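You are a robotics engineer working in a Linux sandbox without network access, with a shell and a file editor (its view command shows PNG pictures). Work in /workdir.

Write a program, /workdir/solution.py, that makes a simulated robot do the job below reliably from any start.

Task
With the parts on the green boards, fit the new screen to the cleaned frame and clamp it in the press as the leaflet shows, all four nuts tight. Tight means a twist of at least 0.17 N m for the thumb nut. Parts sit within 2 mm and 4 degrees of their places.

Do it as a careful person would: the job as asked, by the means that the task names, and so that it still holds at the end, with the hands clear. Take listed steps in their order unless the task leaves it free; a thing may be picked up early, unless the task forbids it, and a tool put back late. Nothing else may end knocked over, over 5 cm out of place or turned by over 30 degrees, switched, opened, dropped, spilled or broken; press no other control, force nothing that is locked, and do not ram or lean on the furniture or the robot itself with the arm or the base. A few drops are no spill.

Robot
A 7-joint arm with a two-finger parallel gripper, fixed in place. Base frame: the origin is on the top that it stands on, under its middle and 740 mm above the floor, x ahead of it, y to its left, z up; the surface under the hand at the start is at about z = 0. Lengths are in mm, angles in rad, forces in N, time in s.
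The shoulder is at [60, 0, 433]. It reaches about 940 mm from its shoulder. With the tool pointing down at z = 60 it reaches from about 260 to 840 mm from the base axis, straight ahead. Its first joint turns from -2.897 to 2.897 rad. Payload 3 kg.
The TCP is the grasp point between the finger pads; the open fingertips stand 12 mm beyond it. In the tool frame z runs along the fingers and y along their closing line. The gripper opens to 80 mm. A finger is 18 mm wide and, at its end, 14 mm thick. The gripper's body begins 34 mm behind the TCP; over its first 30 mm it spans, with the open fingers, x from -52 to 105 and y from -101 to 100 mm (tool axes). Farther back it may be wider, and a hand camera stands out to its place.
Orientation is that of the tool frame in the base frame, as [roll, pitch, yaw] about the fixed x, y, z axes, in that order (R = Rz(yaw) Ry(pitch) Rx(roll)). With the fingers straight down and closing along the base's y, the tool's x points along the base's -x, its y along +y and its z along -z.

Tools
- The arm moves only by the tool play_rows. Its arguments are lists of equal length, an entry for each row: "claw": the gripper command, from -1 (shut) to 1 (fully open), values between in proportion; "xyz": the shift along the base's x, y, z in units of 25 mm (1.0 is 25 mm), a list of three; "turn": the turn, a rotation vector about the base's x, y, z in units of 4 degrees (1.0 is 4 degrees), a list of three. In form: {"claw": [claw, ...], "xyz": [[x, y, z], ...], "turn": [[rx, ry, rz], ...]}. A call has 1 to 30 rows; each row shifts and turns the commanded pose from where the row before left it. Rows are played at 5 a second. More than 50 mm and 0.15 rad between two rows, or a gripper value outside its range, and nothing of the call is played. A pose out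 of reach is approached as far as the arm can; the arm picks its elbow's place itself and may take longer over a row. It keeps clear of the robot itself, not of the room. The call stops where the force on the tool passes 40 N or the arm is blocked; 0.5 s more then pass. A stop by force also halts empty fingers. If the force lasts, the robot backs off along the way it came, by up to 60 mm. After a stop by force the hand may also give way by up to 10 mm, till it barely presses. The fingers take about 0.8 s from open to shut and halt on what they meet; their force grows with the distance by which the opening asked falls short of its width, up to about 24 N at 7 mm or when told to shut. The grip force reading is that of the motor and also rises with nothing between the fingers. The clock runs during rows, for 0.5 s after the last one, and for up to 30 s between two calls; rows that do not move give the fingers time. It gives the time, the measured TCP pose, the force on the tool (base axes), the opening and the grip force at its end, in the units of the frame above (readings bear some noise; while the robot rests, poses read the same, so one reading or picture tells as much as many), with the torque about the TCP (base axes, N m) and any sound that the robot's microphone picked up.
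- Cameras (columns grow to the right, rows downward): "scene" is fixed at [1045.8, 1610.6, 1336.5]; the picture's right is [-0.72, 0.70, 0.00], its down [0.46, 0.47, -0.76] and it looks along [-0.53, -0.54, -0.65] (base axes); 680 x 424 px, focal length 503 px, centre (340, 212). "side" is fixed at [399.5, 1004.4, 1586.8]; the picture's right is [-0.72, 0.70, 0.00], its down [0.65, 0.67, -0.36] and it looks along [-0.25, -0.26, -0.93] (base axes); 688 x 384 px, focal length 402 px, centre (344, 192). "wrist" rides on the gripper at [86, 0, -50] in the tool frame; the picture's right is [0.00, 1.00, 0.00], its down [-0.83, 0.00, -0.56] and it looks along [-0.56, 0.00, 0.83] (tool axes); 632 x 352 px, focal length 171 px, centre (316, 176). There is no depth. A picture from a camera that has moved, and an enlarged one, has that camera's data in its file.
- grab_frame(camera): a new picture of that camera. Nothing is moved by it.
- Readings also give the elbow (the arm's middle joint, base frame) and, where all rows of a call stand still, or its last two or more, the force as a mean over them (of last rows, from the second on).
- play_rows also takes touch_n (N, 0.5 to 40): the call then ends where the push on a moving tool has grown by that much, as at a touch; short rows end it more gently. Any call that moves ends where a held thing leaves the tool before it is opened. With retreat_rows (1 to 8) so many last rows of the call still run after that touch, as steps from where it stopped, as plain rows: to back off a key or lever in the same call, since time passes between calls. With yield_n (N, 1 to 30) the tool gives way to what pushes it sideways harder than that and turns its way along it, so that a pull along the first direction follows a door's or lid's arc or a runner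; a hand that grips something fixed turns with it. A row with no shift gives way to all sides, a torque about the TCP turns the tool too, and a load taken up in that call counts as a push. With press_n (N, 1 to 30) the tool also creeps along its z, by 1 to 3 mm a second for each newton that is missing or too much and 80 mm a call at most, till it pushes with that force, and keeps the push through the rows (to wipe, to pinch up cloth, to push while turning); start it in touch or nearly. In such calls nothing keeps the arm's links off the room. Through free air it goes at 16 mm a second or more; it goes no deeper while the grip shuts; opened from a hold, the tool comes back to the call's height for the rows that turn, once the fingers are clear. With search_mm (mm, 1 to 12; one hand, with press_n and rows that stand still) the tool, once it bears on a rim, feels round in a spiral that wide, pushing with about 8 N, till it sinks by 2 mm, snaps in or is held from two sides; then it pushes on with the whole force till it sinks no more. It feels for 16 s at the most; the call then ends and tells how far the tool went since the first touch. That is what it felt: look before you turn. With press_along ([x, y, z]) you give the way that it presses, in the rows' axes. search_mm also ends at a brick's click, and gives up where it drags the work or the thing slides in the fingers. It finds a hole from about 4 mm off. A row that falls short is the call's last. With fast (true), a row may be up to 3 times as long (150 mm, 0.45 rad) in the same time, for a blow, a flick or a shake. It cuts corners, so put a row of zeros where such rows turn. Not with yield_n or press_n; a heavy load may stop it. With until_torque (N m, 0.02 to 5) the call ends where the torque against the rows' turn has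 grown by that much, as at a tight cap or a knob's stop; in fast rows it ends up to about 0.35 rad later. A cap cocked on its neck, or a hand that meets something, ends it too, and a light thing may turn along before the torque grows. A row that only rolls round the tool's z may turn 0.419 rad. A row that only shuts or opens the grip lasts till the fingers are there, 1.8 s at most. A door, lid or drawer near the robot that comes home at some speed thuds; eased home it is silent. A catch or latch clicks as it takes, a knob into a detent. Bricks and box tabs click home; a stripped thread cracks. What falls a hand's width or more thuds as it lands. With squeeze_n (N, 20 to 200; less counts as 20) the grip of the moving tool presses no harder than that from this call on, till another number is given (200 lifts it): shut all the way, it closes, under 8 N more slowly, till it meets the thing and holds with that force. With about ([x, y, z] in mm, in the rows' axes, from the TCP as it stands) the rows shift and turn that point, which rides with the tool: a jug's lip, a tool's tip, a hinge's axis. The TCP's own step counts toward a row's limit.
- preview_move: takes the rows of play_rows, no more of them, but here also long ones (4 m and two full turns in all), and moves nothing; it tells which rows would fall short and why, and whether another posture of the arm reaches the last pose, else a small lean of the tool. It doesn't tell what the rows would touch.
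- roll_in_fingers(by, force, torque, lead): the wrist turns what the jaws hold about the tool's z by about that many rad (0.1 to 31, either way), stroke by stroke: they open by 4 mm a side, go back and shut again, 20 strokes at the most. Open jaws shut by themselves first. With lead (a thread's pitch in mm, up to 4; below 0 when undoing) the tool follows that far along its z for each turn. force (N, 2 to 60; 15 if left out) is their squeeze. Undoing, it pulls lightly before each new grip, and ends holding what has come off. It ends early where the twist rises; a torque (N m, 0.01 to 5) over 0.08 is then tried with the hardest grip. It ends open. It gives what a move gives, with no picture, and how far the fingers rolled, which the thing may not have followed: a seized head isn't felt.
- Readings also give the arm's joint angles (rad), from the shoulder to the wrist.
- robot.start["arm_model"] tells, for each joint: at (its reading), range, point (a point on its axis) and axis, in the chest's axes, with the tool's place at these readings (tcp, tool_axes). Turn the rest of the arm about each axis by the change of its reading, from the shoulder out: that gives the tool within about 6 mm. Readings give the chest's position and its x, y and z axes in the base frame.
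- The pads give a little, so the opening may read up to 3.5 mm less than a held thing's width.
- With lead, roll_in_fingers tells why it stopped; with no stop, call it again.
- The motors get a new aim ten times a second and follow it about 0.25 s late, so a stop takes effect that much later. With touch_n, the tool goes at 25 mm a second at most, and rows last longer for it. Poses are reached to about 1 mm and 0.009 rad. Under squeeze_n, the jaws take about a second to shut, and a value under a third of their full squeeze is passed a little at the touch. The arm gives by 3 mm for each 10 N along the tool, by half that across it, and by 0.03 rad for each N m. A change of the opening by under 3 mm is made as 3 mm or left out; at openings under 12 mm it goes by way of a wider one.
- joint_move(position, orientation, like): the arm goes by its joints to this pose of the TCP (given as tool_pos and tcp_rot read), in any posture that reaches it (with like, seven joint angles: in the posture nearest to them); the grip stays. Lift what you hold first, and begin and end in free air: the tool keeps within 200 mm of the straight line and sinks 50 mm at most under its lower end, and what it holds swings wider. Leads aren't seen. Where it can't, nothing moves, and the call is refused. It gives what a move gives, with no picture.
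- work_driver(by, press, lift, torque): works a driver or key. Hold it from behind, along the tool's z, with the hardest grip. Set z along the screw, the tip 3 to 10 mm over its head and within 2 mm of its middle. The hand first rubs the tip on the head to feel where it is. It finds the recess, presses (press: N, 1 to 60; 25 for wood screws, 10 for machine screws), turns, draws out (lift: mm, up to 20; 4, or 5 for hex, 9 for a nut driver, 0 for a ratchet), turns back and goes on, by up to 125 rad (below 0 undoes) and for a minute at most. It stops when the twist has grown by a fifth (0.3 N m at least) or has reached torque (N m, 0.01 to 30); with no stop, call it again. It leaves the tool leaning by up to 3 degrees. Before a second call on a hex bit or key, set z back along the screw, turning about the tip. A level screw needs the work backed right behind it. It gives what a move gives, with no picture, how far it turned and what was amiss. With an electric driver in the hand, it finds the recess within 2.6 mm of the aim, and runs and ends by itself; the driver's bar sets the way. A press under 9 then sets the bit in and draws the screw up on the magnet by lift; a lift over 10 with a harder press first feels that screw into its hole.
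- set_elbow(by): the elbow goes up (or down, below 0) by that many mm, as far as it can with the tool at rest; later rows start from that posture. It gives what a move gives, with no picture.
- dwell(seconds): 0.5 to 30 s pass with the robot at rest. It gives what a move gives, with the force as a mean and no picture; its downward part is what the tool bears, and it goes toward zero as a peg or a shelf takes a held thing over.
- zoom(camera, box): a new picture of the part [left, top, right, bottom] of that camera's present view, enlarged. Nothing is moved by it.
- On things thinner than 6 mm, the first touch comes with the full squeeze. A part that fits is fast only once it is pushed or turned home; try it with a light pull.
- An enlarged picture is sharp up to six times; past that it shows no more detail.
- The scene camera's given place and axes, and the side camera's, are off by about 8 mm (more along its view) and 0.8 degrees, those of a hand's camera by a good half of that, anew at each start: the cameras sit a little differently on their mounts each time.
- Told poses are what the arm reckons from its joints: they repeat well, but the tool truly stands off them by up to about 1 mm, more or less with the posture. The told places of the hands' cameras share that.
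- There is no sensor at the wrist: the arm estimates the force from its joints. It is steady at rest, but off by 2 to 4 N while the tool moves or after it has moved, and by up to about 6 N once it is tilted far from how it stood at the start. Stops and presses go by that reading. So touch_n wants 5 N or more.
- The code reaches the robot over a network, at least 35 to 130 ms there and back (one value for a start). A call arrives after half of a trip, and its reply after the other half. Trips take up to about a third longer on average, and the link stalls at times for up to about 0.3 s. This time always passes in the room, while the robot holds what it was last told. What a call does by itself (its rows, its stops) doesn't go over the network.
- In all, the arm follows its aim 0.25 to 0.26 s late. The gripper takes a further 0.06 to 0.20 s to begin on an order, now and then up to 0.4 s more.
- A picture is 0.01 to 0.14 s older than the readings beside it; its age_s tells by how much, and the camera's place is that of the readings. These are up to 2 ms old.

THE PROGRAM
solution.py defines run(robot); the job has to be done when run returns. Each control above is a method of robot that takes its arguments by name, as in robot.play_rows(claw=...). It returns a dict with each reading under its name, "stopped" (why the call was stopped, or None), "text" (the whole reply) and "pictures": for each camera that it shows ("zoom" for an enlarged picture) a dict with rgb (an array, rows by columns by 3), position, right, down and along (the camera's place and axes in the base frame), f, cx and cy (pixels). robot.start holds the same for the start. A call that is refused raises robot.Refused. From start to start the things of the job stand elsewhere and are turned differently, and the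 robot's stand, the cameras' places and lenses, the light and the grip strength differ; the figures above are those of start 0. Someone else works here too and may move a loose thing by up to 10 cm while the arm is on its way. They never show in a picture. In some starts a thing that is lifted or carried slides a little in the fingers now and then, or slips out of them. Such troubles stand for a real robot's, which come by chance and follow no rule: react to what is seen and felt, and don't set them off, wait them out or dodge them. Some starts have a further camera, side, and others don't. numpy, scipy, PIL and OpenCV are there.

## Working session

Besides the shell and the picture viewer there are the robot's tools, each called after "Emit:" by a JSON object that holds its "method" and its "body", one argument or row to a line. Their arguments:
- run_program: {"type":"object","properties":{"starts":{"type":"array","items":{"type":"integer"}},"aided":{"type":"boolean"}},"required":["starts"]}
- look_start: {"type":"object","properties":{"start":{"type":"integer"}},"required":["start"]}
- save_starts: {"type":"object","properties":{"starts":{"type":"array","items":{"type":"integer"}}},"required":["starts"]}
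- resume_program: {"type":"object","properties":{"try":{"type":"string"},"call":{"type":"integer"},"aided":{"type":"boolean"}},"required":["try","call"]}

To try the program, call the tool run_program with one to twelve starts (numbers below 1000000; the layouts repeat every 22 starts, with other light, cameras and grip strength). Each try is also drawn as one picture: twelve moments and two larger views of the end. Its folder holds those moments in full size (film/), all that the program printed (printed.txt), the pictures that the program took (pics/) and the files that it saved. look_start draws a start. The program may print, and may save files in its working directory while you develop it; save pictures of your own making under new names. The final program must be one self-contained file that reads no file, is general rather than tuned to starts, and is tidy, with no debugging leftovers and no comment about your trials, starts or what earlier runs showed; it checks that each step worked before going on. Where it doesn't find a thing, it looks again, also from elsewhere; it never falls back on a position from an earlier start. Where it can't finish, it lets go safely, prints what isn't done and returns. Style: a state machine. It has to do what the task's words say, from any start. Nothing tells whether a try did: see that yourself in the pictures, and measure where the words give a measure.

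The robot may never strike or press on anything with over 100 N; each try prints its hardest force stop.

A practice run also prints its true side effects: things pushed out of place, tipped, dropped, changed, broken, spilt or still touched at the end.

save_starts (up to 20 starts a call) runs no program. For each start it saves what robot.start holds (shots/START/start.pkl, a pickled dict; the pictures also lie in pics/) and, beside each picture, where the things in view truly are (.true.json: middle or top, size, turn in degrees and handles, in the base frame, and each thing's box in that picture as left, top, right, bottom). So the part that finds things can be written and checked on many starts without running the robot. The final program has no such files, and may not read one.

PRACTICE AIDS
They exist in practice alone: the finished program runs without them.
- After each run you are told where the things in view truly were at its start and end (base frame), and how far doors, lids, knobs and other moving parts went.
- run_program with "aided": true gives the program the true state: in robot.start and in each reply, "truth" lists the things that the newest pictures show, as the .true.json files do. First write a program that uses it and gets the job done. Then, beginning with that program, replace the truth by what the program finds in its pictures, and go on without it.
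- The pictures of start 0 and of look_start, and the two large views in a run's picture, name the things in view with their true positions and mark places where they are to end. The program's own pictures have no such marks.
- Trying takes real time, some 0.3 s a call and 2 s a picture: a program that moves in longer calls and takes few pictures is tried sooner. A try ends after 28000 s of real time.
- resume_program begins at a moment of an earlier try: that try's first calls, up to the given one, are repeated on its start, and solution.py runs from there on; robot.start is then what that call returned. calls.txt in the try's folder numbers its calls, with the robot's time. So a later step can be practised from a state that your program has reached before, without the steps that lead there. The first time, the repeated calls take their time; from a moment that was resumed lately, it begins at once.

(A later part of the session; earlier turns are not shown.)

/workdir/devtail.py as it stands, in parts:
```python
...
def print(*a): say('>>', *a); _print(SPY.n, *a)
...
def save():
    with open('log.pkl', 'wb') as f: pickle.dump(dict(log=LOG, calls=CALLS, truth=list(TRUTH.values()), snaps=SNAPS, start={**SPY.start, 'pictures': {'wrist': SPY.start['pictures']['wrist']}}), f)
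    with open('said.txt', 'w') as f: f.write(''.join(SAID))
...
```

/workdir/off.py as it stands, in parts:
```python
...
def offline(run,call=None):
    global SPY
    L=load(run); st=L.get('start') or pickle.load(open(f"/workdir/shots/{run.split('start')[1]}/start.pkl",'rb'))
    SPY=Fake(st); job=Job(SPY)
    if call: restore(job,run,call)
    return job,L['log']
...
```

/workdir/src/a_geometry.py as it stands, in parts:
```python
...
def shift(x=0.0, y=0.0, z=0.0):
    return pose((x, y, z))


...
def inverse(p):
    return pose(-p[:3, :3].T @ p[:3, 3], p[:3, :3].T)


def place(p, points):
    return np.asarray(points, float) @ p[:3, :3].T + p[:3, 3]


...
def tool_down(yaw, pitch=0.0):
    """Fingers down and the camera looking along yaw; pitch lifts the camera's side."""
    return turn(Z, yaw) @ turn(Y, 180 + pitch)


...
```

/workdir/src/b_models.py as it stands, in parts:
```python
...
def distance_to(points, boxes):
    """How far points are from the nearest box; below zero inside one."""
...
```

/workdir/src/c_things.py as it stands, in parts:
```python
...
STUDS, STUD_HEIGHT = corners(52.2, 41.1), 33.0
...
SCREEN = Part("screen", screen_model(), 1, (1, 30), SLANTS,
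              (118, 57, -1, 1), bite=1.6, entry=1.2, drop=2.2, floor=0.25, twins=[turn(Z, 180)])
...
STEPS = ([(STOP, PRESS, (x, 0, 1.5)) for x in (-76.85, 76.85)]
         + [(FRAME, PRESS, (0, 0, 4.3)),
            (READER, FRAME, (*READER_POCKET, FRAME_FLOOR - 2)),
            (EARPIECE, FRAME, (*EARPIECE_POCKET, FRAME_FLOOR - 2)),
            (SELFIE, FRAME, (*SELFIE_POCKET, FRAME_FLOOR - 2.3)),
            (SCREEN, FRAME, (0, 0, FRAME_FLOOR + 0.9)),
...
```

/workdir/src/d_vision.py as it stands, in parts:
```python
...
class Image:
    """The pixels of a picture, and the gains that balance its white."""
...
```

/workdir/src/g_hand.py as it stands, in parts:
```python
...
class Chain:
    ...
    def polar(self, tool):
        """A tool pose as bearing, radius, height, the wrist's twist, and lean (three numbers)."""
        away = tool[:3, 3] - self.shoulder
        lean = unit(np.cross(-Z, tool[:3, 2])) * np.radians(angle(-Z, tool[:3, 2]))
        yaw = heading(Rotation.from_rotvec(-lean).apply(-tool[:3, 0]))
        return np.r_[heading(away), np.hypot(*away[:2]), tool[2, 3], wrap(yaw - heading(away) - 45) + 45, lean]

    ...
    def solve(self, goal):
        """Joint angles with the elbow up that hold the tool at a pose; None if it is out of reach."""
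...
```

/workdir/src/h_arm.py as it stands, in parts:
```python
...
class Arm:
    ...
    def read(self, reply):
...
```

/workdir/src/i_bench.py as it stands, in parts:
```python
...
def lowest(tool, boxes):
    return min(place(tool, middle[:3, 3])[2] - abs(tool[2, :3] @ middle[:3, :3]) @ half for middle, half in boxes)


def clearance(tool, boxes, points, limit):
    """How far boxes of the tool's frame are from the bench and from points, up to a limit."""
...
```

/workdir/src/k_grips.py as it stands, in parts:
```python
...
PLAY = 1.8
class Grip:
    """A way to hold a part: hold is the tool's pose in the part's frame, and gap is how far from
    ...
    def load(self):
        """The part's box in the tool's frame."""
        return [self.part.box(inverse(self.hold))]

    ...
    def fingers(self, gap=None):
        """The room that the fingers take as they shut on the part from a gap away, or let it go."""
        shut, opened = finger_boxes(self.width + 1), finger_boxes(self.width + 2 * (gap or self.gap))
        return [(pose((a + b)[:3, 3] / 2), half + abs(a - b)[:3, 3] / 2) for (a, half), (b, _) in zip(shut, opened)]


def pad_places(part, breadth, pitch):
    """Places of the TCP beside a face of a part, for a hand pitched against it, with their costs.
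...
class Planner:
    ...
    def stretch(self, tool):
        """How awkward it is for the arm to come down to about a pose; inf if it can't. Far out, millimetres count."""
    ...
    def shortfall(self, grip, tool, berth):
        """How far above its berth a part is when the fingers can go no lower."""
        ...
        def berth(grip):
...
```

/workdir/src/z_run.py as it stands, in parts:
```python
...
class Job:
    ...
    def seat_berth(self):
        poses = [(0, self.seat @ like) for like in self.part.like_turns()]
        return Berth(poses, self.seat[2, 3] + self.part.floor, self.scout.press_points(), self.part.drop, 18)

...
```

Emit:
{"method": "run_program", "body": {
  "starts": [125,127,144,151]
}}

```text
start 125: the program ran to its end; ended at 2208 s after 1142 calls; force stops 0; side effects: none; picture: runs/056_start125/film.png
truly, at the start (base frame, mm): cleaned phone frame middle [698.0, 416.0, 17.0], turned -143.0 degrees; selfie camera middle [364.0, 93.0, 15.0], turned -135.0 degrees; earpiece middle [329.0, 57.0, 15.0], turned -135.0 degrees; fingerprint reader middle [417.0, -98.0, 7.0], turned -28.0 degrees; replacement screen middle [745.0, 354.0, 14.0], turned -143.0 degrees; pressure pad middle [500.0, -40.0, 17.0], turned -45.0 degrees; press plate middle [514.0, 245.0, 23.0], turned 12.0 degrees; end stop middle [449.0, -88.0, 16.0], turned -135.0 degrees; end stop middle [598.0, 2.0, 9.0], turned 106.0 degrees; stop sleeve middle [237.0, 62.0, 8.0], turned 107.0 degrees; stop sleeve middle [311.0, 168.0, 8.0], turned -88.0 degrees; stop sleeve middle [341.0, -51.0, 13.0], turned -158.0 degrees; thumb nut middle [472.0, -160.0, 13.0], turned 61.0 degrees; thumb nut middle [319.0, 22.0, 13.0], turned 45.0 degrees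; thumb nut middle [687.0, 74.0, 8.0], turned -84.0 degrees; thumb nut middle [351.0, 223.0, 8.0], turned -89.0 degrees
truly, at the end (base frame, mm): cleaned phone frame middle [567.0, 149.0, 16.0], turned -135.0 degrees; replacement screen middle [567.0, 149.0, 20.0], turned -135.0 degrees; pressure pad middle [567.0, 150.0, 24.0], turned -136.0 degrees; press plate middle [566.0, 148.0, 43.0], turned -135.0 degrees; end stop middle [620.0, 203.0, 14.0], turned 45.0 degrees; end stop middle [511.0, 94.0, 14.0], turned 45.0 degrees; stop sleeve middle [631.0, 157.0, 20.0], turned -124.0 degrees; stop sleeve middle [500.0, 140.0, 20.0], turned -114.0 degrees; stop sleeve middle [573.0, 215.0, 20.0], turned -11.0 degrees; thumb nut middle [500.0, 141.0, 43.0], turned 58.0 degrees; thumb nut middle [631.0, 156.0, 43.0], turned 59.0 degrees; thumb nut middle [573.0, 214.0, 43.0], turned -63.0 degrees; thumb nut middle [558.0, 83.0, 43.0], turned -79.0 degrees; leaflet middle [762.0, -49.0, 133.0], turned -136.0 degrees; narrow green parts board middle [758.0, 336.0, 7.0], turned -143.0 degrees; wide green parts board middle [412.0, -26.0, 7.0], turned -135.0 degrees
The screen is fitted and clamped.

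start 127: the program ran to its end; ended at 2313 s after 1194 calls; force stops 0; side effects: none; picture: runs/056_start127/film.png
truly, at the start (base frame, mm): cleaned phone frame middle [129.0, 732.0, 17.0], turned -79.0 degrees; selfie camera middle [201.0, 320.0, 15.0], turned -90.0 degrees; earpiece middle [200.0, 270.0, 15.0], turned -90.0 degrees; fingerprint reader middle [361.0, 560.0, 2.0], turned 48.0 degrees; replacement screen middle [206.0, 748.0, 14.0], turned -79.0 degrees; pressure pad middle [391.0, 321.0, 17.0], turned 0.0 degrees; press plate middle [291.0, 803.0, 29.0], turned 112.0 degrees; end stop middle [259.0, 250.0, 14.0], turned 33.0 degrees; end stop middle [445.0, 209.0, 14.0], turned -174.0 degrees; stop sleeve middle [427.0, 595.0, 8.0], turned -151.0 degrees; stop sleeve middle [402.0, 491.0, 8.0], turned 142.0 degrees; thumb nut middle [143.0, 441.0, 8.0], turned -23.0 degrees; thumb nut middle [423.0, 540.0, 8.0], turned -56.0 degrees; thumb nut middle [400.0, 447.0, 8.0], turned -136.0 degrees; wide green parts board middle [318.0, 269.0, 7.0], turned -90.0 degrees; board cover plate middle [340.0, 107.0, 14.0], turned -90.0 degrees
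truly, at the end (base frame, mm): cleaned phone frame middle [295.0, 506.0, 16.0], turned -90.0 degrees; replacement screen middle [295.0, 506.0, 20.0], turned -90.0 degrees; pressure pad middle [294.0, 505.0, 24.0], turned -90.0 degrees; press plate middle [294.0, 505.0, 43.0], turned 90.0 degrees; end stop middle [295.0, 582.0, 14.0], turned 90.0 degrees; end stop middle [295.0, 429.0, 14.0], turned -90.0 degrees; stop sleeve middle [337.0, 557.0, 20.0], turned 41.0 degrees; stop sleeve middle [254.0, 557.0, 20.0], turned -145.0 degrees; stop sleeve middle [254.0, 453.0, 20.0], turned -135.0 degrees; thumb nut middle [254.0, 453.0, 43.0], turned 54.0 degrees; thumb nut middle [336.0, 557.0, 43.0], turned 139.0 degrees; thumb nut middle [254.0, 557.0, 43.0], turned -14.0 degrees; thumb nut middle [336.0, 453.0, 43.0], turned -79.0 degrees; leaflet middle [579.0, 525.0, 133.0], turned -90.0 degrees; narrow green parts board middle [227.0, 752.0, 7.0], turned -79.0 degrees; wide green parts board middle [318.0, 269.0, 7.0], turned -90.0 degrees
Trouble: the fingerprint reader isn't where it was
Trouble: the part has left the fingers
Trouble: the thumb nut isn't where it was
The screen is fitted and clamped.

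start 144: the program ran to its end; ended at 937 s after 581 calls; force stops 1, the hardest at 42 N; side effects: none; picture: runs/056_start144/film.png
truly, at the start (base frame, mm): cleaned phone frame middle [684.0, 544.0, 17.0], turned -144.0 degrees; fingerprint reader middle [433.0, 81.0, 7.0], turned -124.0 degrees; replacement screen middle [730.0, 481.0, 14.0], turned -144.0 degrees; pressure pad middle [500.0, 101.0, 17.0], turned -45.0 degrees; press plate middle [782.0, 454.0, 30.0], turned -29.0 degrees; end stop middle [438.0, 196.0, 14.0], turned 46.0 degrees; end stop middle [568.0, -23.0, 9.0], turned 166.0 degrees; stop sleeve middle [475.0, 369.0, 8.0], turned -140.0 degrees; stop sleeve middle [599.0, 135.0, 8.0], turned 79.0 degrees; stop sleeve middle [410.0, 301.0, 8.0], turned -56.0 degrees; thumb nut middle [390.0, 418.0, 8.0], turned -73.0 degrees; thumb nut middle [532.0, 401.0, 8.0], turned -97.0 degrees; thumb nut middle [621.0, 176.0, 8.0], turned -59.0 degrees; leaflet middle [791.0, 125.0, 133.0], turned -135.0 degrees; wide green parts board middle [412.0, 115.0, 7.0], turned -135.0 degrees; board cover plate middle [316.0, -23.0, 14.0], turned -135.0 degrees
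truly, at the end (base frame, mm): cleaned phone frame middle [566.0, 291.0, 16.0], turned -136.0 degrees; replacement screen middle [565.0, 288.0, 20.0], turned -135.0 degrees; pressure pad middle [500.0, 101.0, 17.0], turned -45.0 degrees; press plate middle [439.0, 523.0, 16.0], turned -15.0 degrees; end stop middle [512.0, 236.0, 14.0], turned 45.0 degrees; end stop middle [620.0, 344.0, 14.0], turned -136.0 degrees; stop sleeve middle [475.0, 369.0, 8.0], turned -140.0 degrees; stop sleeve middle [599.0, 135.0, 8.0], turned 79.0 degrees; stop sleeve middle [410.0, 301.0, 8.0], turned -56.0 degrees; thumb nut middle [390.0, 418.0, 8.0], turned -73.0 degrees; thumb nut middle [532.0, 401.0, 8.0], turned -97.0 degrees; thumb nut middle [621.0, 176.0, 8.0], turned -59.0 degrees; wide green parts board middle [412.0, 115.0, 7.0], turned -135.0 degrees; leaflet middle [791.0, 125.0, 133.0], turned -135.0 degrees; narrow green parts board middle [743.0, 463.0, 7.0], turned -144.0 degrees; green main board middle [272.0, 32.0, 15.0], turned -135.0 degrees
Trouble: the part has left the fingers
Trouble: the part has left the fingers
Trouble: a move fell short
Trouble: a move was stopped in row 3: the force on the tool passed its limit at 42 N (the readings are from after the stop); the commanded pose is now the measured one
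Not done: the screen, the pad, the sleeve, the sleeve, the sleeve, the sleeve, the plate, the thumb nut, the thumb nut, the thumb nut, the thumb nut, the last tightening of the nuts

start 151: the program ran to its end; ended at 2433 s after 1226 calls; force stops 1, the hardest at 40 N; side effects: none; picture: runs/056_start151/film.png
truly, at the start (base frame, mm): cleaned phone frame middle [485.0, -686.0, 17.0], turned 133.0 degrees; replacement screen middle [428.0, -740.0, 14.0], turned 133.0 degrees; pressure pad middle [30.0, -500.0, 17.0], turned -135.0 degrees; press plate middle [391.0, -780.0, 30.0], turned -9.0 degrees; end stop middle [193.0, -253.0, 9.0], turned 67.0 degrees; end stop middle [129.0, -402.0, 14.0], turned -33.0 degrees; stop sleeve middle [235.0, -453.0, 8.0], turned 96.0 degrees; stop sleeve middle [416.0, -539.0, 8.0], turned -64.0 degrees; stop sleeve middle [254.0, -481.0, 8.0], turned 45.0 degrees; thumb nut middle [-99.0, -566.0, 8.0], turned 49.0 degrees; thumb nut middle [381.0, -287.0, 8.0], turned 150.0 degrees; thumb nut middle [126.0, -599.0, 8.0], turned -150.0 degrees; thumb nut middle [158.0, -477.0, 8.0], turned 85.0 degrees; wide green parts board middle [45.0, -412.0, 7.0], turned 135.0 degrees
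truly, at the end (base frame, mm): cleaned phone frame middle [220.0, -566.0, 16.0], turned 135.0 degrees; replacement screen middle [220.0, -566.0, 20.0], turned 135.0 degrees; pressure pad middle [220.0, -566.0, 24.0], turned -45.0 degrees; press plate middle [219.0, -565.0, 43.0], turned -45.0 degrees; end stop middle [165.0, -511.0, 14.0], turned 135.0 degrees; end stop middle [273.0, -620.0, 14.0], turned -45.0 degrees; stop sleeve middle [227.0, -632.0, 20.0], turned 173.0 degrees; stop sleeve middle [285.0, -573.0, 20.0], turned -47.0 degrees; stop sleeve middle [211.0, -500.0, 20.0], turned -94.0 degrees; thumb nut middle [227.0, -631.0, 43.0], turned -19.0 degrees; thumb nut middle [211.0, -500.0, 43.0], turned 62.0 degrees; thumb nut middle [285.0, -573.0, 43.0], turned -180.0 degrees; thumb nut middle [153.0, -558.0, 43.0], turned 4.0 degrees; leaflet middle [76.0, -806.0, 133.0], turned 134.0 degrees; narrow green parts board middle [412.0, -755.0, 7.0], turned 133.0 degrees; wide green parts board middle [45.0, -412.0, 7.0], turned 135.0 degrees
Trouble: the fingers didn't shut on the fingerprint reader
Trouble: the fingerprint reader isn't where it was
Trouble: the fingerprint reader isn't where it was
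Trouble: the fingerprint reader isn't where it was
The screen is fitted and clamped.
```

```bash
cd /workdir && ls -la --time-style=full-iso runs/056_start*/calls.txt && tail -60 runs/056_start144/calls.txt | cut -c1-260; ls runs/056_start144/pics | tail -12; cp solution.py old/final_056.py; cp -r src old/src_056
```

```text
-rw-r--r-- 1 agent agent 24785 1970-01-01 00:00:00.000000000 +0000 runs/056_start125/calls.txt
-rw-r--r-- 1 agent agent 25982 1970-01-01 00:00:00.000000000 +0000 runs/056_start127/calls.txt
-rw-r--r-- 1 agent agent 12073 1970-01-01 00:00:00.000000000 +0000 runs/056_start144/calls.txt
-rw-r--r-- 1 agent agent 26916 1970-01-01 00:00:00.000000000 +0000 runs/056_start151/calls.txt
522 847.9 s play_rows
523 850.4 s play_rows
524 852.2 s play_rows
525 853.0 s play_rows
526 853.7 s play_rows
527 854.6 s preview_move
528 855.5 s play_rows
529 856.6 s play_rows
530 856.7 s zoom
531 858.0 s play_rows
532 858.0 s zoom
533 859.3 s play_rows
534 859.3 s zoom
535 881.7 s preview_move
536 883.1 s play_rows
537 883.2 s zoom
538 884.6 s play_rows
539 884.7 s zoom
540 886.1 s play_rows
541 886.1 s zoom
542 889.6 s preview_move
543 892.3 s play_rows
544 893.6 s play_rows
545 894.5 s play_rows
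546 894.6 s zoom
547 896.2 s play_rows
548 897.1 s play_rows
549 899.2 s play_rows
550 900.2 s play_rows
551 901.9 s play_rows
552 902.7 s play_rows
553 903.6 s play_rows
554 905.0 s play_rows
555 905.1 s zoom
556 906.5 s play_rows
557 907.2 s play_rows
558 908.6 s play_rows
559 909.4 s play_rows
560 910.1 s play_rows
561 910.9 s play_rows
562 911.7 s play_rows
563 912.4 s play_rows
564 913.2 s play_rows
565 914.0 s play_rows
566 915.5 s play_rows
567 916.6 s play_rows
568 917.5 s play_rows
569 919.9 s play_rows
570 922.5 s play_rows
571 922.5 s zoom
572 923.5 s play_rows
573 924.2 s play_rows
574 925.2 s play_rows
575 926.0 s play_rows
576 927.1 s play_rows
577 927.9 s play_rows
578 933.0 s play_rows
579 934.8 s play_rows
580 936.2 s play_rows
581 937.4 s play_rows
577_zoom.json
577_zoom.png
579_zoom.json
579_zoom.png
581_zoom.json
581_zoom.png
587_zoom.json
587_zoom.png
596_zoom.json
596_zoom.png
612_zoom.json
612_zoom.png
```

View /workdir/runs/056_start144/film.png

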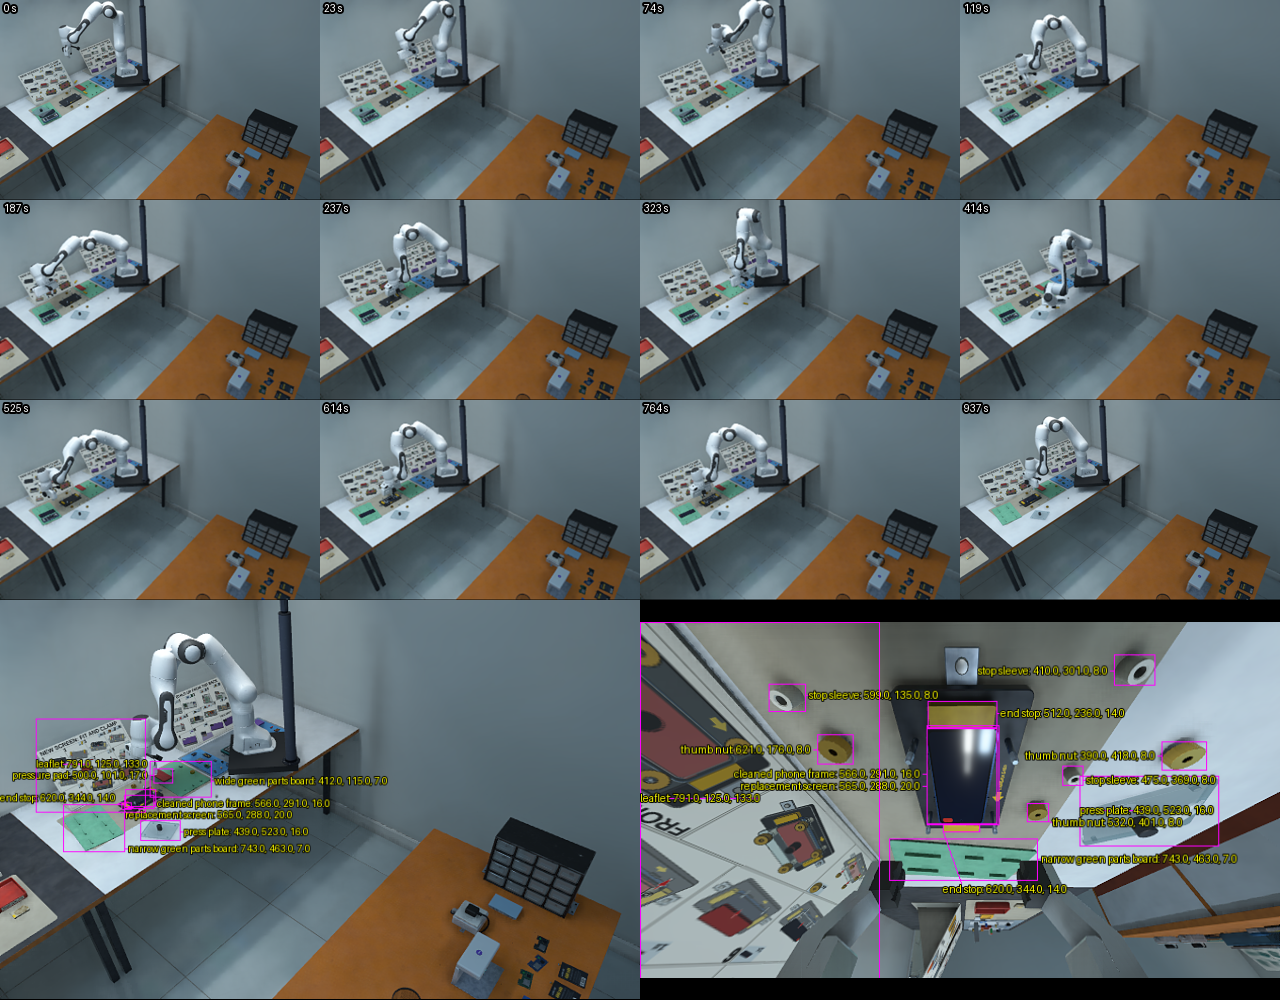

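```bash
cd /workdir && cat runs/056_start144/printed.txt; ls runs/056_start144; ls runs/056_start144/pics/*.png | tail -12; python - <<'EOF'
import glob,json
from PIL import Image
fs=sorted(glob.glob('/workdir/runs/056_start144/pics/*.png'))[-9:]
W=Image.new('RGB',(3*520,3*360))
for i,f in enumerate(fs):
    im=Image.open(f).convert('RGB'); im.thumbnail((520,360)); W.paste(im,(i%3*520,i//3*360))
    j=json.load(open(f[:-3]+'json')); print(f[-12:],{k:j[k] for k in j if k in('position','along')})
W.save('/workdir/v/m144.png')
EOF
grep -n "fell short" -B12 -A8 src/h_arm.py; grep -n "def feel" -A22 src/h_arm.py; grep -n "def settle" -A25 src/h_arm.py; grep -n "class Blocked" -B8 -A12 src/h_arm.py; sed -n 65,100p src/j_scout.py
```

```text
Trouble: the part has left the fingers
Trouble: the part has left the fingers
Trouble: a move fell short
Trouble: a move was stopped in row 3: the force on the tool passed its limit at 42 N (the readings are from after the stop); the commanded pose is now the measured one
Not done: the screen, the pad, the sleeve, the sleeve, the sleeve, the sleeve, the plate, the thumb nut, the thumb nut, the thumb nut, the thumb nut, the last tightening of the nuts
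calls.txt
film
film.png
pics
printed.txt
solution.py
runs/056_start144/pics/535_zoom.png
runs/056_start144/pics/544_zoom.png
runs/056_start144/pics/552_zoom.png
runs/056_start144/pics/570_zoom.png
runs/056_start144/pics/572_zoom.png
runs/056_start144/pics/574_zoom.png
runs/056_start144/pics/577_zoom.png
runs/056_start144/pics/579_zoom.png
runs/056_start144/pics/581_zoom.png
runs/056_start144/pics/587_zoom.png
runs/056_start144/pics/596_zoom.png
runs/056_start144/pics/612_zoom.png
570_zoom.png {'position': [623.7, 223.0, 180.8], 'along': [-0.3976, 0.3951, -0.8281]}
572_zoom.png {'position': [712.5, 313.6, 180.3], 'along': [-0.4045, 0.3996, -0.8226]}
574_zoom.png {'position': [603.0, 332.0, 180.6], 'along': [-0.3921, 0.4019, -0.8275]}
577_zoom.png {'position': [564.3, 300.7, 259.8], 'along': [-0.1414, 0.5451, -0.8264]}
579_zoom.png {'position': [621.6, 457.9, 260.7], 'along': [-0.1437, 0.537, -0.8312]}
581_zoom.png {'position': [748.4, 347.0, 259.1], 'along': [-0.1427, 0.5472, -0.8248]}
587_zoom.png {'position': [623.0, 404.0, 88.0], 'along': [0.5455, 0.3931, -0.7403]}
596_zoom.png {'position': [622.9, 403.3, 86.6], 'along': [0.5459, 0.3935, -0.7397]}
612_zoom.png {'position': [475.2, 200.2, 77.9], 'along': [0.4796, 0.4713, -0.7403]}
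62-            steps = self.steps_through(way, stride)
63-            ends = self.tool[:3, 3] + np.cumsum(steps, 0)[:, :3]
64-            stopped = self.play(steps)
65-            if stopped:
66-                last = steps[np.linalg.norm(ends - self.tool[:3, 3], axis=1).argmin()]
67-                self.play([-last * min(1, 20 / (np.linalg.norm(last[:3]) + 1e-6))])
68-                raise Blocked(f"a move was {stopped}")
69-            miss = np.linalg.norm(self.tool[:3, 3] - goals[-1][:3, 3])
70-            if miss < 3:
71-                return
72-            if miss > 15:
73-                break
74:        raise Trouble("a move fell short")
75-
76-    def rise(self, height, stride=48.0):
77-        self.move(shift(z=height) @ self.tool, stride=stride)
78-
79-    def feel(self, goal, stride=1.0, touch=7.0):
80-        """Moves slowly until it gets there or touches something. Tells whether it touched.
81-
82-        The force is only an estimate, so a stop counts once the tool gets no farther on a second go.
79:    def feel(self, goal, stride=1.0, touch=7.0):
80-        """Moves slowly until it gets there or touches something. Tells whether it touched.
81-
82-        The force is only an estimate, so a stop counts once the tool gets no farther on a second go.
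83-        """
84-        for attempt in range(6):
85-            before = self.tool[:3, 3]
86-            stopped = self.play(self.steps_through([goal], stride), touch_n=touch)
87-            left, went = (np.linalg.norm(self.tool[:3, 3] - point) for point in (goal[:3, 3], before))
88-            if not stopped or left < 0.8:
89-                return bool(stopped) or left > 1.5
90-            if attempt and went < 1:
91-                break
92-            stride = min(stride, 0.7)
93-        return True
94-
95-    def press(self, force, rows=6, **options):
96-        """Pushes down with a force for a while, and eases off again. Gives the tool's pose under the push."""
97-        self.play([np.zeros(6)] * rows, press_n=force, press_along=[0, 0, -1], **options)
98-        pressed = self.tool
99-        self.play([np.r_[0, 0, 0.3 * np.clip(self.force[2] - 1, 0, force), 0, 0, 0]])
100-        return pressed
101-
107:    def settle(self, goal, points, tolerance, tries=12, slack=0.5):
108-        """Corrects the pose until points of the tool's frame are within tolerance of their
109-        places sideways, and within slack in height."""
110-        for _ in range(tries):
111-            errors = place(goal, points) - place(self.tool, points)
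112-            if np.hypot(*errors[:, :2].T).max() < tolerance and abs(errors[:, 2].mean()) < slack:
113-                return
114-            self.move(moved(self.tool, 0.8 * difference(goal, self.tool)))
115-
116-    def set_opening(self, opening):
117-        claw, self.holding = float(np.clip(opening / 40 - 1, -1, 1)), False
118-        if claw != self.claw:
119-            self.claw = claw
120-            self.play([np.zeros(6)])
121-
122-    def take_posture(self, goal):
123-        """Goes by the joints to a pose in free air, with the elbow up. Tells whether it could.
124-        A long way may be refused, above all with a part in hand; it is then gone in stages."""
125-        joints = self.chain.solve(goal)
126-        for _ in range(0 if joints is None else 10):
127-            way = joints - self.joints
128-            if abs(way).max() < 0.05:
129-                return True
130-            share = next((share for share in (1, 0.5, 0.25, 0.12) if self.set_joints(self.joints + share * way)), 0)
131-            if share in (0, 1):
132-                return share == 1
3-class Trouble(Exception):
4-    """Something didn't go as planned; the step is tried again."""
5-
6-
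7-class Dropped(Trouble):
8-    """The held thing has left the fingers."""
9-
10-
11:class Blocked(Trouble):
12-    """The hand has met something where the way was thought to be free."""
13-
14-
15-class Obstructed(Trouble):
16-    """The held part has landed on something short of its place."""
17-
18-
19-class OutOfReach(Trouble):
20-    """There is no clear way to a place."""
21-
22-
23-class Arm:
    def hand(self, load=()):
        return HAND_BOXES + finger_boxes(self.arm.opening) + list(load)

    def travel(self, goal, load=(), opening=None):
        """Goes up, across and down to a pose. The fingers may be set to an opening on top."""
        arm = self.arm
        self.unwind(load)
        stations = self.way(arm.tool, goal, self.hand(load))
        if stations is None:
            raise OutOfReach("there is no clear way")
        if stations[0][2, 3] > arm.tool[2, 3] + 3:
            arm.move(stations[0])
        poses = [arm.tool] + arm.arcs(arm.tool, stations[1:-1])
        arm.move(*[p for last, p in zip(poses, poses[1:]) if abs(difference(p, last)).max() > 0.02] or stations[-2:-1])
        arm.raise_elbow()
        if opening is not None:
            arm.set_opening(opening)
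        if not load:
            if stations[-2][2, 3] > goal[2, 3] + 1:
                arm.move(goal, stride=30)
        elif arm.feel(goal, 5, 8) and np.linalg.norm((arm.tool - goal)[:3, 3]) > 3:
            raise Obstructed("something is in the way")

    def eye_at(self, point, yaw, pitch):
        """The tool's pose that has the camera at a point."""
        turned = tool_down(yaw, pitch)
        return shift(*(point - place(turned, self.camera.mount[:3, 3]))) @ turned

    def lookout(self, bearing, radius=450):
        return self.arm.chain.unpolar(np.r_[bearing, radius, 430, 0, 0, 0, 0]) @ turn(Y, 12)

    def round_mast(self):
        """Frees an arm that is caught behind the mast on its stand, by going the other way round."""
        arm = self.arm
        start = arm.chain.polar(arm.tool)
        for bearing, radius in ((start[0], 580), (140, 580), (175, 450)):
```

View /workdir/v/m144.png

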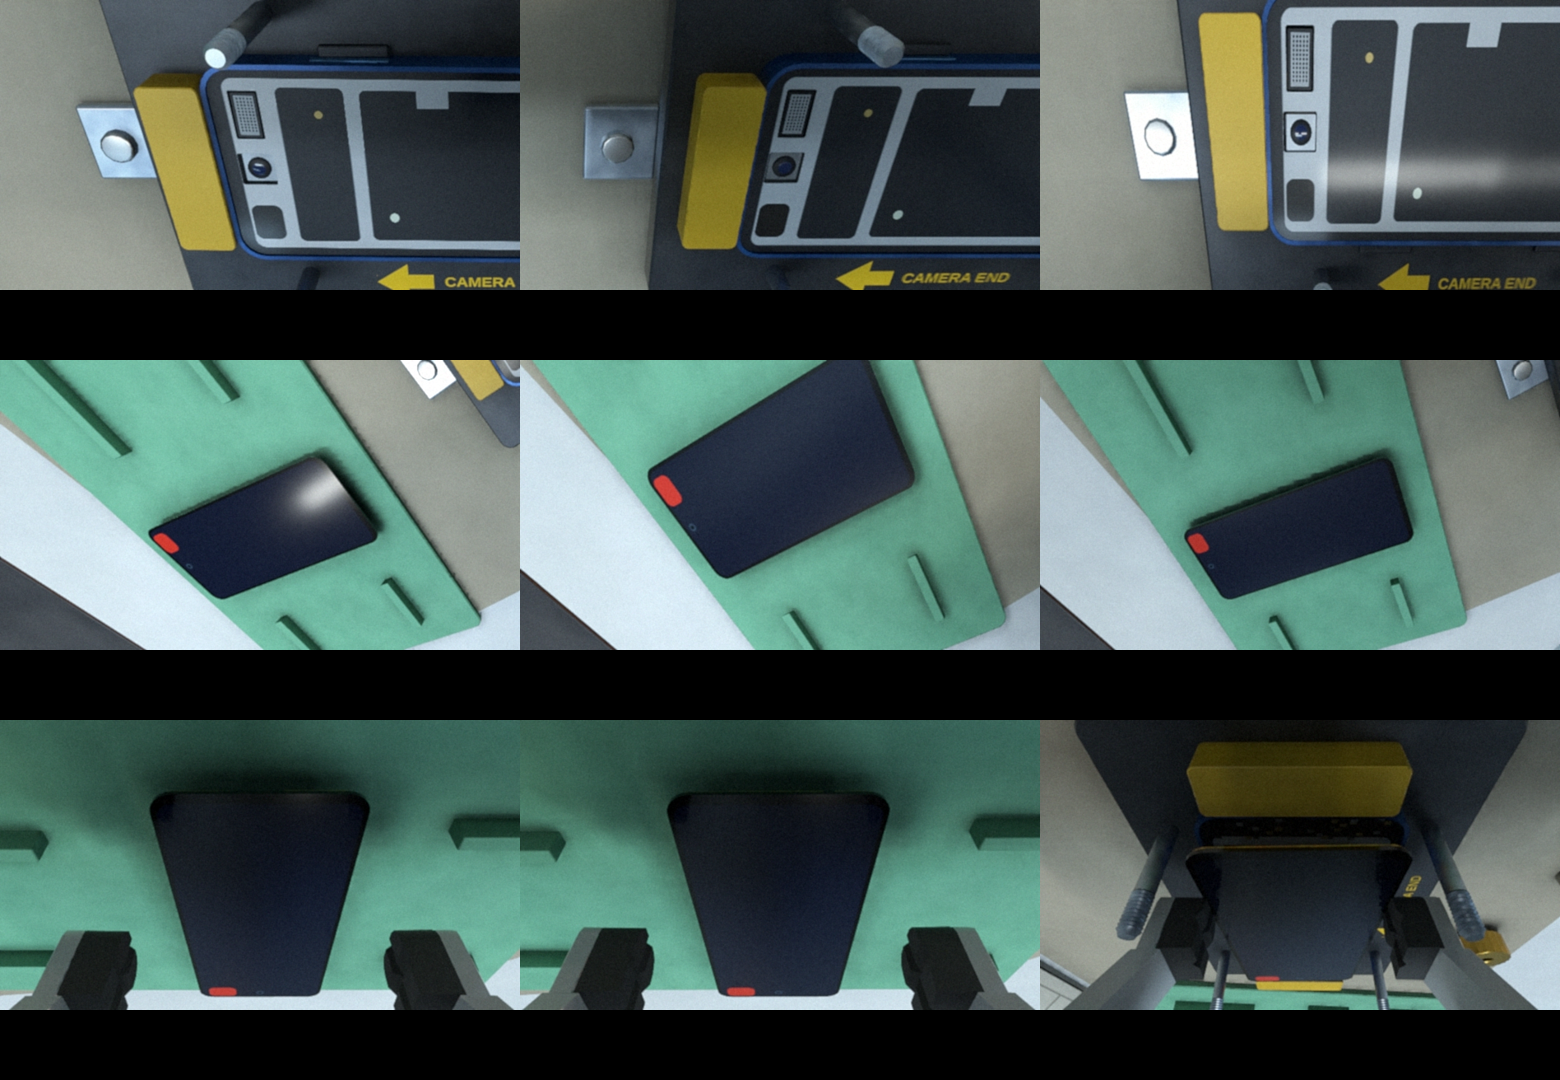

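```bash
cd /workdir && cat > q10.py <<'EOF'
exec(open('t.py').read().split("if __name__")[0])
job,L=offline('055_start122',445)
where=np.array(L[33]['where']); job.part=SCREEN; job.where=where
job.seat=job.scout.frame@shift(*STEPS[len(job.scout.fitted)][2])
P=job.planner; berth=job.seat_berth(); goal=berth.poses[0][1]
print('stud top',berth.points[:,2].max(), STUDS)
studs=berth.points[berth.points[:,2]>30]
for yaw,pitch in ((0,-8),(0,-12),(0,-14),(0,-16),(0,-18)):
    for pos,cost in pad_places(SCREEN,118,pitch):
        g=Grip(SCREEN,tool_down(yaw,pitch)@shift(*pos),57,4,cost); T=where@g.hold
        if g.hold[0,3]>-5 or P.stretch(T)==np.inf: continue
        tool=goal@g.hold; f=g.fingers(PLAY); least=max(berth.floor+.3-lowest(tool,f),0)
        d=distance_to(place(inverse(shift(z=least)@tool),berth.points),f)
        print(pitch,g.hold[:3,3].round(1),'cost %.1f'%cost,'r %.0f'%job.arm.chain.polar(T)[1],'elbow %.2f'%job.arm.chain.solve(T)[3],'least %.2f'%least,'short',P.shortfall(g,tool,berth),'studs %.1f'%clearance(shift(z=least)@tool,f,studs,9),'nearest %.1f'%d.min(),place(inverse(goal),berth.points[d.argmin()]))
EOF
time python q10.py; grep -n "def press_points" -A22 src/c_things.py; sed -n 50,75p src/h_arm.py; cat devtail.py | head -90
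```

```text
stud top 45.26535770458012 [(52.2, 41.1), (-52.2, 41.1), (-52.2, -41.1), (52.2, -41.1)]
-8 [-34.1   0.0  12.8] cost 7.1 r 790 elbow 0.84 least 0.83 short 0.8271014842423838 studs 2.4 nearest 0.6 [-41.9  30.0   0.2]
-8 [-34.1   0.0  12.5] cost 5.8 r 790 elbow 0.84 least 1.14 short 1.1440272851257305 studs 2.5 nearest 0.6 [-41.9  30.0   0.2]
-8 [-34.0   0.0  12.1] cost 4.8 r 790 elbow 0.84 least 1.54 short 1.5401845362299156 studs 2.5 nearest 0.7 [-38.5 -30.0   0.2]
-8 [-33.9   0.0  11.6] cost 3.5 r 790 elbow 0.84 least 2.09 short 2.0948046877757704 studs 2.6 nearest 0.6 [-38.5 -30.0   0.2]
-12 [-23.2   0.0  13.0] cost 6.0 r 801 elbow 0.84 least 1.18 short 1.1750251297783088 studs 9.0 nearest 0.4 [-29.8  30.0   0.2]
-12 [-23.1   0.0  12.6] cost 5.2 r 801 elbow 0.83 least 1.57 short 1.5663589910965605 studs 9.0 nearest 0.5 [-29.8  30.0   0.2]
-12 [-23.0   0.0  12.0] cost 4.1 r 801 elbow 0.83 least 2.11 short 2.1142263969421116 studs 9.0 nearest 0.6 [-29.8  30.0   0.2]
-12 [-35.5   0.0  12.9] cost 6.6 r 789 elbow 0.99 least 1.26 short 1.2591741368294542 studs 0.3 nearest 0.3 [-41.9  30.0   0.2]
-12 [-35.4   0.0  12.5] cost 5.7 r 789 elbow 0.98 least 1.65 short 1.650507998147706 studs 0.4 nearest 0.4 [-41.9  30.0   0.2]
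-12 [-35.3   0.0  11.9] cost 4.7 r 789 elbow 0.98 least 2.20 short 2.198375403993257 studs 0.5 nearest 0.4 [-41.9  30.0   0.2]
-14 [-13.5   0.0  12.8] cost 5.2 r 811 elbow 0.76 least 1.60 short 1.5985720053502135 studs 9.0 nearest 0.5 [-18.4 -30.0   0.2]
-14 [-13.4   0.0  12.4] cost 4.4 r 811 elbow 0.75 least 1.99 short 1.9867773863868692 studs 9.0 nearest 0.5 [-18.4 -30.0   0.2]
-14 [-13.3   0.0  11.8] cost 3.4 r 811 elbow 0.75 least 2.53 short inf studs 9.0 nearest 0.5 [-18.4 -30.0   0.2]
-14 [-23.9   0.0  13.1] cost 6.2 r 800 elbow 0.91 least 1.24 short 1.2385360386185695 studs 9.0 nearest 0.3 [-29.8  30.0   0.2]
-14 [-23.8   0.0  12.7] cost 5.4 r 800 elbow 0.91 least 1.63 short 1.6267414196552252 studs 9.0 nearest 0.4 [-29.8  30.0   0.2]
-14 [-23.7   0.0  12.2] cost 4.4 r 801 elbow 0.90 least 2.17 short 2.1702289531065446 studs 9.0 nearest 0.5 [-29.8  30.0   0.2]
-14 [-36.2   0.0  13.0] cost 6.9 r 788 elbow 1.04 least 1.36 short inf studs -0.1 nearest -0.1 [-49.8  42.4  25.5]
-14 [-36.1   0.0  12.6] cost 6.0 r 788 elbow 1.04 least 1.75 short inf studs -0.1 nearest -0.1 [-49.8  42.4  25.5]
-14 [-36.0   0.0  12.1] cost 5.0 r 788 elbow 1.04 least 2.29 short inf studs -0.1 nearest -0.1 [-49.8  42.4  25.5]
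-16 [-14.0   0.0  12.5] cost 4.6 r 810 elbow 0.84 least 2.09 short 2.09170042736746 studs 9.0 nearest 0.5 [-18.4 -30.0   0.2]
-16 [-13.8   0.0  11.9] cost 3.7 r 810 elbow 0.83 least 2.63 short inf studs 9.0 nearest 0.5 [-18.4 -30.0   0.2]
-16 [-24.5   0.0  12.8] cost 5.6 r 800 elbow 0.97 least 1.71 short inf studs 9.0 nearest 0.3 [-29.8  30.0   0.2]
-16 [-24.3   0.0  12.3] cost 4.7 r 800 elbow 0.97 least 2.25 short inf studs 9.0 nearest 0.3 [-29.8  30.0   0.2]
-16 [-36.9   0.0  12.7] cost 6.2 r 787 elbow 1.09 least 1.88 short inf studs -0.9 nearest -0.9 [-49.0 -42.1  24.7]
-16 [-36.8   0.0  12.1] cost 5.3 r 788 elbow 1.08 least 2.42 short inf studs -0.8 nearest -0.8 [-49.0 -42.1  24.7]
-18 [-14.6   0.0  12.5] cost 4.8 r 810 elbow 0.90 least 2.21 short inf studs 9.0 nearest 0.6 [-18.4 -30.0   0.2]
-18 [-14.4   0.0  12.0] cost 4.0 r 810 elbow 0.90 least 2.75 short inf studs 9.0 nearest 0.6 [-18.4 -30.0   0.2]
-18 [-25.2   0.0  12.9] cost 5.8 r 799 elbow 1.02 least 1.83 short 1.8254465771531407 studs 8.6 nearest 0.3 [-29.8  30.0   0.2]
-18 [-25.0   0.0  12.4] cost 5.0 r 799 elbow 1.02 least 2.36 short inf studs 8.7 nearest 0.3 [-29.8  30.0   0.2]
-18 [-37.8   0.0  12.7] cost 6.4 r 787 elbow 1.13 least 2.05 short inf studs -1.9 nearest -1.9 [-49.0 -42.1  23.2]
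-18 [-37.6   0.0  12.1] cost 5.6 r 787 elbow 1.12 least 2.59 short inf studs -1.7 nearest -1.7 [-49.0 -42.1  23.2]
30:def press_points():
31-    """The press as an obstacle."""
32-    model = patch(PRESS_OUTLINE, 0, 3) + wall(PRESS_OUTLINE, -12, 0.5, 2)
33-    for stud, rib in zip(STUDS, corners(31, 32.5)):
34-        model += wall(circle(6, stud), 0, STUD_HEIGHT, 1.5) + patch(circle(6, stud), STUD_HEIGHT, 1)
35-        model += patch(rectangle(18, 3, 0, rib), 6.3, 1)
36-    return model.skin[:, POINT]
37-
38-
39-def stop_model():
40-    model = solid(rectangle(16, 49.9, 2.2), -1.35, 8.5, 2, YELLOW) + core(7.2, 24.2, -0.8, 8.2)
41-    for y in (-15.05, 15.05):
42-        model += solid(circle(4.7, (0, y)), -7.6, -1.5, 1.5, GREY)
43-    return model
44-
45-
46-def frame_model():
47-    bay = [(-53.6, -23.15), (28.05, -23.15), (28.05, 23.15), (-53.6, 23.15),
48-           (-53.6, 9.3), (-34.85, 9.3), (-34.85, -9.3), (-53.6, -9.3)]
49-    dark = [np.array(bay), rectangle(17.45, 47.4, 1.5, (40.8, 0)), rectangle(8.7, 11.5, 2, (57.7, 17.4))]
50-    pockets = [rectangle(11.4, 12.4, 0, READER_POCKET), rectangle(7.4, 13.4, 0, EARPIECE_POCKET),
51-               rectangle(9.4, 9.4, 0, SELFIE_POCKET)]
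52-    sheet = rectangle(120.6, 52.4, 2.5, (2.7, 0))

    def steps_through(self, goals, stride):
        steps, last = [], self.tool
        for goal in goals:
            step = difference(goal, last)
            count = int(max(np.linalg.norm(step[:3]) / stride, np.linalg.norm(step[3:]) / 0.14)) + 1
            steps, last = steps + [step / count] * count, goal
        return steps

    def move(self, *goals, stride=48.0):
        """Moves through free air. If something is in the way, it backs away from that."""
        for way in (goals, goals[-1:]):
            steps = self.steps_through(way, stride)
            ends = self.tool[:3, 3] + np.cumsum(steps, 0)[:, :3]
            stopped = self.play(steps)
            if stopped:
                last = steps[np.linalg.norm(ends - self.tool[:3, 3], axis=1).argmin()]
                self.play([-last * min(1, 20 / (np.linalg.norm(last[:3]) + 1e-6))])
                raise Blocked(f"a move was {stopped}")
            miss = np.linalg.norm(self.tool[:3, 3] - goals[-1][:3, 3])
            if miss < 3:
                return
            if miss > 15:
                break
        raise Trouble("a move fell short")



# ---- development only
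import pickle, time, traceback, sys, io
np.set_printoptions(precision=1, suppress=True, linewidth=200, floatmode='fixed')
LOG = []; TRUTH = {}; CALLS = []; SNAPS = []; NOW = []; SAID = []; SPY = None
CAP, CPUCAP = 1800, 1400
S6 = np.array([1, 1, 1, 57.3, 57.3, 57.3])
NAMES={'end stop':STOP,'cleaned phone frame':FRAME,'fingerprint reader':READER,'earpiece':EARPIECE,'selfie camera':SELFIE,'replacement screen':SCREEN,'pressure pad':PAD,'stop sleeve':SLEEVE,'press plate':PLATE,'thumb nut':NUT}
KINDS=tuple(NAMES.values())
PN={p.name:p for p in KINDS}
def pack(v): return dict(rgb=v.image.rgb, f=v.f, centre=v.centre, camera=v.camera, tool=v.tool, white=v.image.white)
def unpack(d): return View(dict(rgb=d['rgb'],f=d['f'],cx=d['centre'][0]+.5,cy=d['centre'][1]+.5),d['camera'],d['tool'],d['white'])
def put(e):
    with open('seq.pkl', 'ab') as f: pickle.dump(e, f)
    LOG.append(dict(tag=e['tag']))
def keep(tag, views=(), **k): put(dict(tag=tag, views=[pack(v) for v in views], call=SPY.n, truth=list(NOW), **k))
def load(run, only=None):
    import os
    L = pickle.load(open(f'/workdir/runs/{run}/log.pkl', 'rb')); p = f'/workdir/runs/{run}/seq.pkl'
    if os.path.exists(p):
        f = open(p, 'rb')
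        for i in range(len(L['log'])):
            e = pickle.load(f)
            if only is None or e['tag'] in only: L['log'][i] = e
    return L
def say(*a):
    b = io.StringIO(); _print(*a, file=b); SAID.append(f'{SPY.n:4d} L{len(LOG):<3d} ' + b.getvalue())
_print = print
def print(*a): say('>>', *a); _print(SPY.n, *a)
def truth_of(part, where):
    T = [t for t in NOW if NAMES.get(t['name']) is part]
    if not T: return ''
    t = min(T, key=lambda t: np.linalg.norm(t['centre'] - where[:3, 3]))
    return 'T%s t%d y%d' % (str(t['centre'] - where[:3, 3]).replace(' ', ','), t['tilt'], wrap(t['yaw'] - heading(where[:3, 0]), 360 / (part.folds or 360)))
class Spy:
    def __init__(s, robot, n=0): s.r = robot; s.start = robot.start; s.Refused = robot.Refused; s.n = n; s.note(robot.start); s.fix()
    def fix(s):
        if 'wrist' not in s.start.get('pictures', {}): s.start = {**s.start, 'pictures': s.grab_frame(camera='wrist')['pictures']}
    def peek(s):
        if NOW: s.grab_frame(camera='wrist')
        return NOW
    def note(s, r):
        T = r.get('truth', [])
        T = T if isinstance(T, list) else T['things']
        if T: NOW[:] = T
        for t in T: TRUTH[(t['name'], tuple(t['centre']))] = t
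    def __getattr__(s, name):
        def call(**k):
            if s.n > CAP or time.process_time() > CPUCAP: raise RuntimeError('dev cap')
            try: r = getattr(s.r, name)(**k)
            except s.Refused as x: s.n += 1; say('  REFUSED', name, str(x)[:300], k if name == 'joint_move' else ''); raise
            s.n += 1; s.note(r)
            CALLS.append((s.n, name, {a: b for a, b in k.items() if a not in ('xyz', 'turn', 'claw')}, len(k.get('claw', ())), r.get('text')))
            if r.get('stopped') and 'touch_n' not in k and 'until_torque' not in k: say('  STOP', name, r['stopped'][:150])
            for l in (r.get('text') or '').split('\n'):
                if 'sound' in l.lower() or 'heard' in l.lower(): say('  SOUND', l[:150])
            return r
        return call
def snapshot(job):
    sc, f = job.scout, job.finder
    nm = lambda rows: [(r[0].name,) + tuple(r[1:]) for r in rows]
    SNAPS.append(dict(call=SPY.n, claw=job.arm.claw, press=sc.press, frame=sc.frame, strangers=nm(f.strangers), mount=job.camera.mount, white=job.camera.white, tall=sc.tall, low=sc.low, fitted=nm(sc.fitted),
        left=nm(f.left), sighted=nm(f.sighted), searched=nm(f.searched), missed2=nm(f.missed), astray={p.name: v for p, v in f.astray.items()}, way=[p.name for p in job.in_the_way], ranked=[{p.name: r for p, r in s.ranked.items()} for s in sc.surveys],
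        surveys=[i for i, e in enumerate(LOG) if e['tag'] in ('survey', 'around')]))
def restore(job, run, call):
    L = load(run, ('survey', 'around')); st = [s for s in L['snaps'] if s['call'] <= call][-1]; sc, f = job.scout, job.finder
    un = lambda rows: [(PN[r[0]],) + tuple(r[1:]) for r in rows]
    job.arm.claw = st['claw']; sc.press, sc.tall, sc.low, sc.fitted = st['press'], st['tall'], st['low'], un(st['fitted']); job.camera.mount, job.camera.white = st['mount'], st['white']
    sc.frame = st.get('frame'); f.strangers = un(st.get('strangers', []))
    f.left, f.sighted, f.searched = un(st['left']), un(st.get('sighted', [])), un(st['searched']); f.missed = un(st.get('missed2', [])); f.astray = {PN[n]: v for n, v in st.get('astray', {}).items()}; job.in_the_way = [PN[n] for n in st['way']]
    for i, r in zip(st['surveys'], st['ranked']):
        e = L['log'][i]; put(e); s = Survey([unpack(d) for d in e['views']], *e['args']); s.ranked = {PN[n]: v for n, v in r.items()}; sc.surveys.append(s)
def save():
    with open('log.pkl', 'wb') as f: pickle.dump(dict(log=LOG, calls=CALLS, truth=list(TRUTH.values()), snaps=SNAPS, start={**SPY.start, 'pictures': {'wrist': SPY.start['pictures']['wrist']}}), f)
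    with open('said.txt', 'w') as f: f.write(''.join(SAID))
RESUME = None
def first(job): return job.next_step
def run(robot):
    global SPY
    t0 = time.process_time(); SPY = Spy(robot, RESUME[1] if RESUME else 0)
    try:
        job = Job(SPY)
        if RESUME: restore(job, *RESUME)
        job.run(first(job) if RESUME else job.map_bench)
    except Exception:
        say(traceback.format_exc()); _print(traceback.format_exc()[-600:])
    import resource; _print('peak', resource.getrusage(0).ru_maxrss // 1024, 'calls', SPY.n, 'cpu %.0f' % (time.process_time() - t0), 't', job.arm.reply['t']); save()
real	0m11.878s
user	0m11.520s
sys	0m0.321s
```

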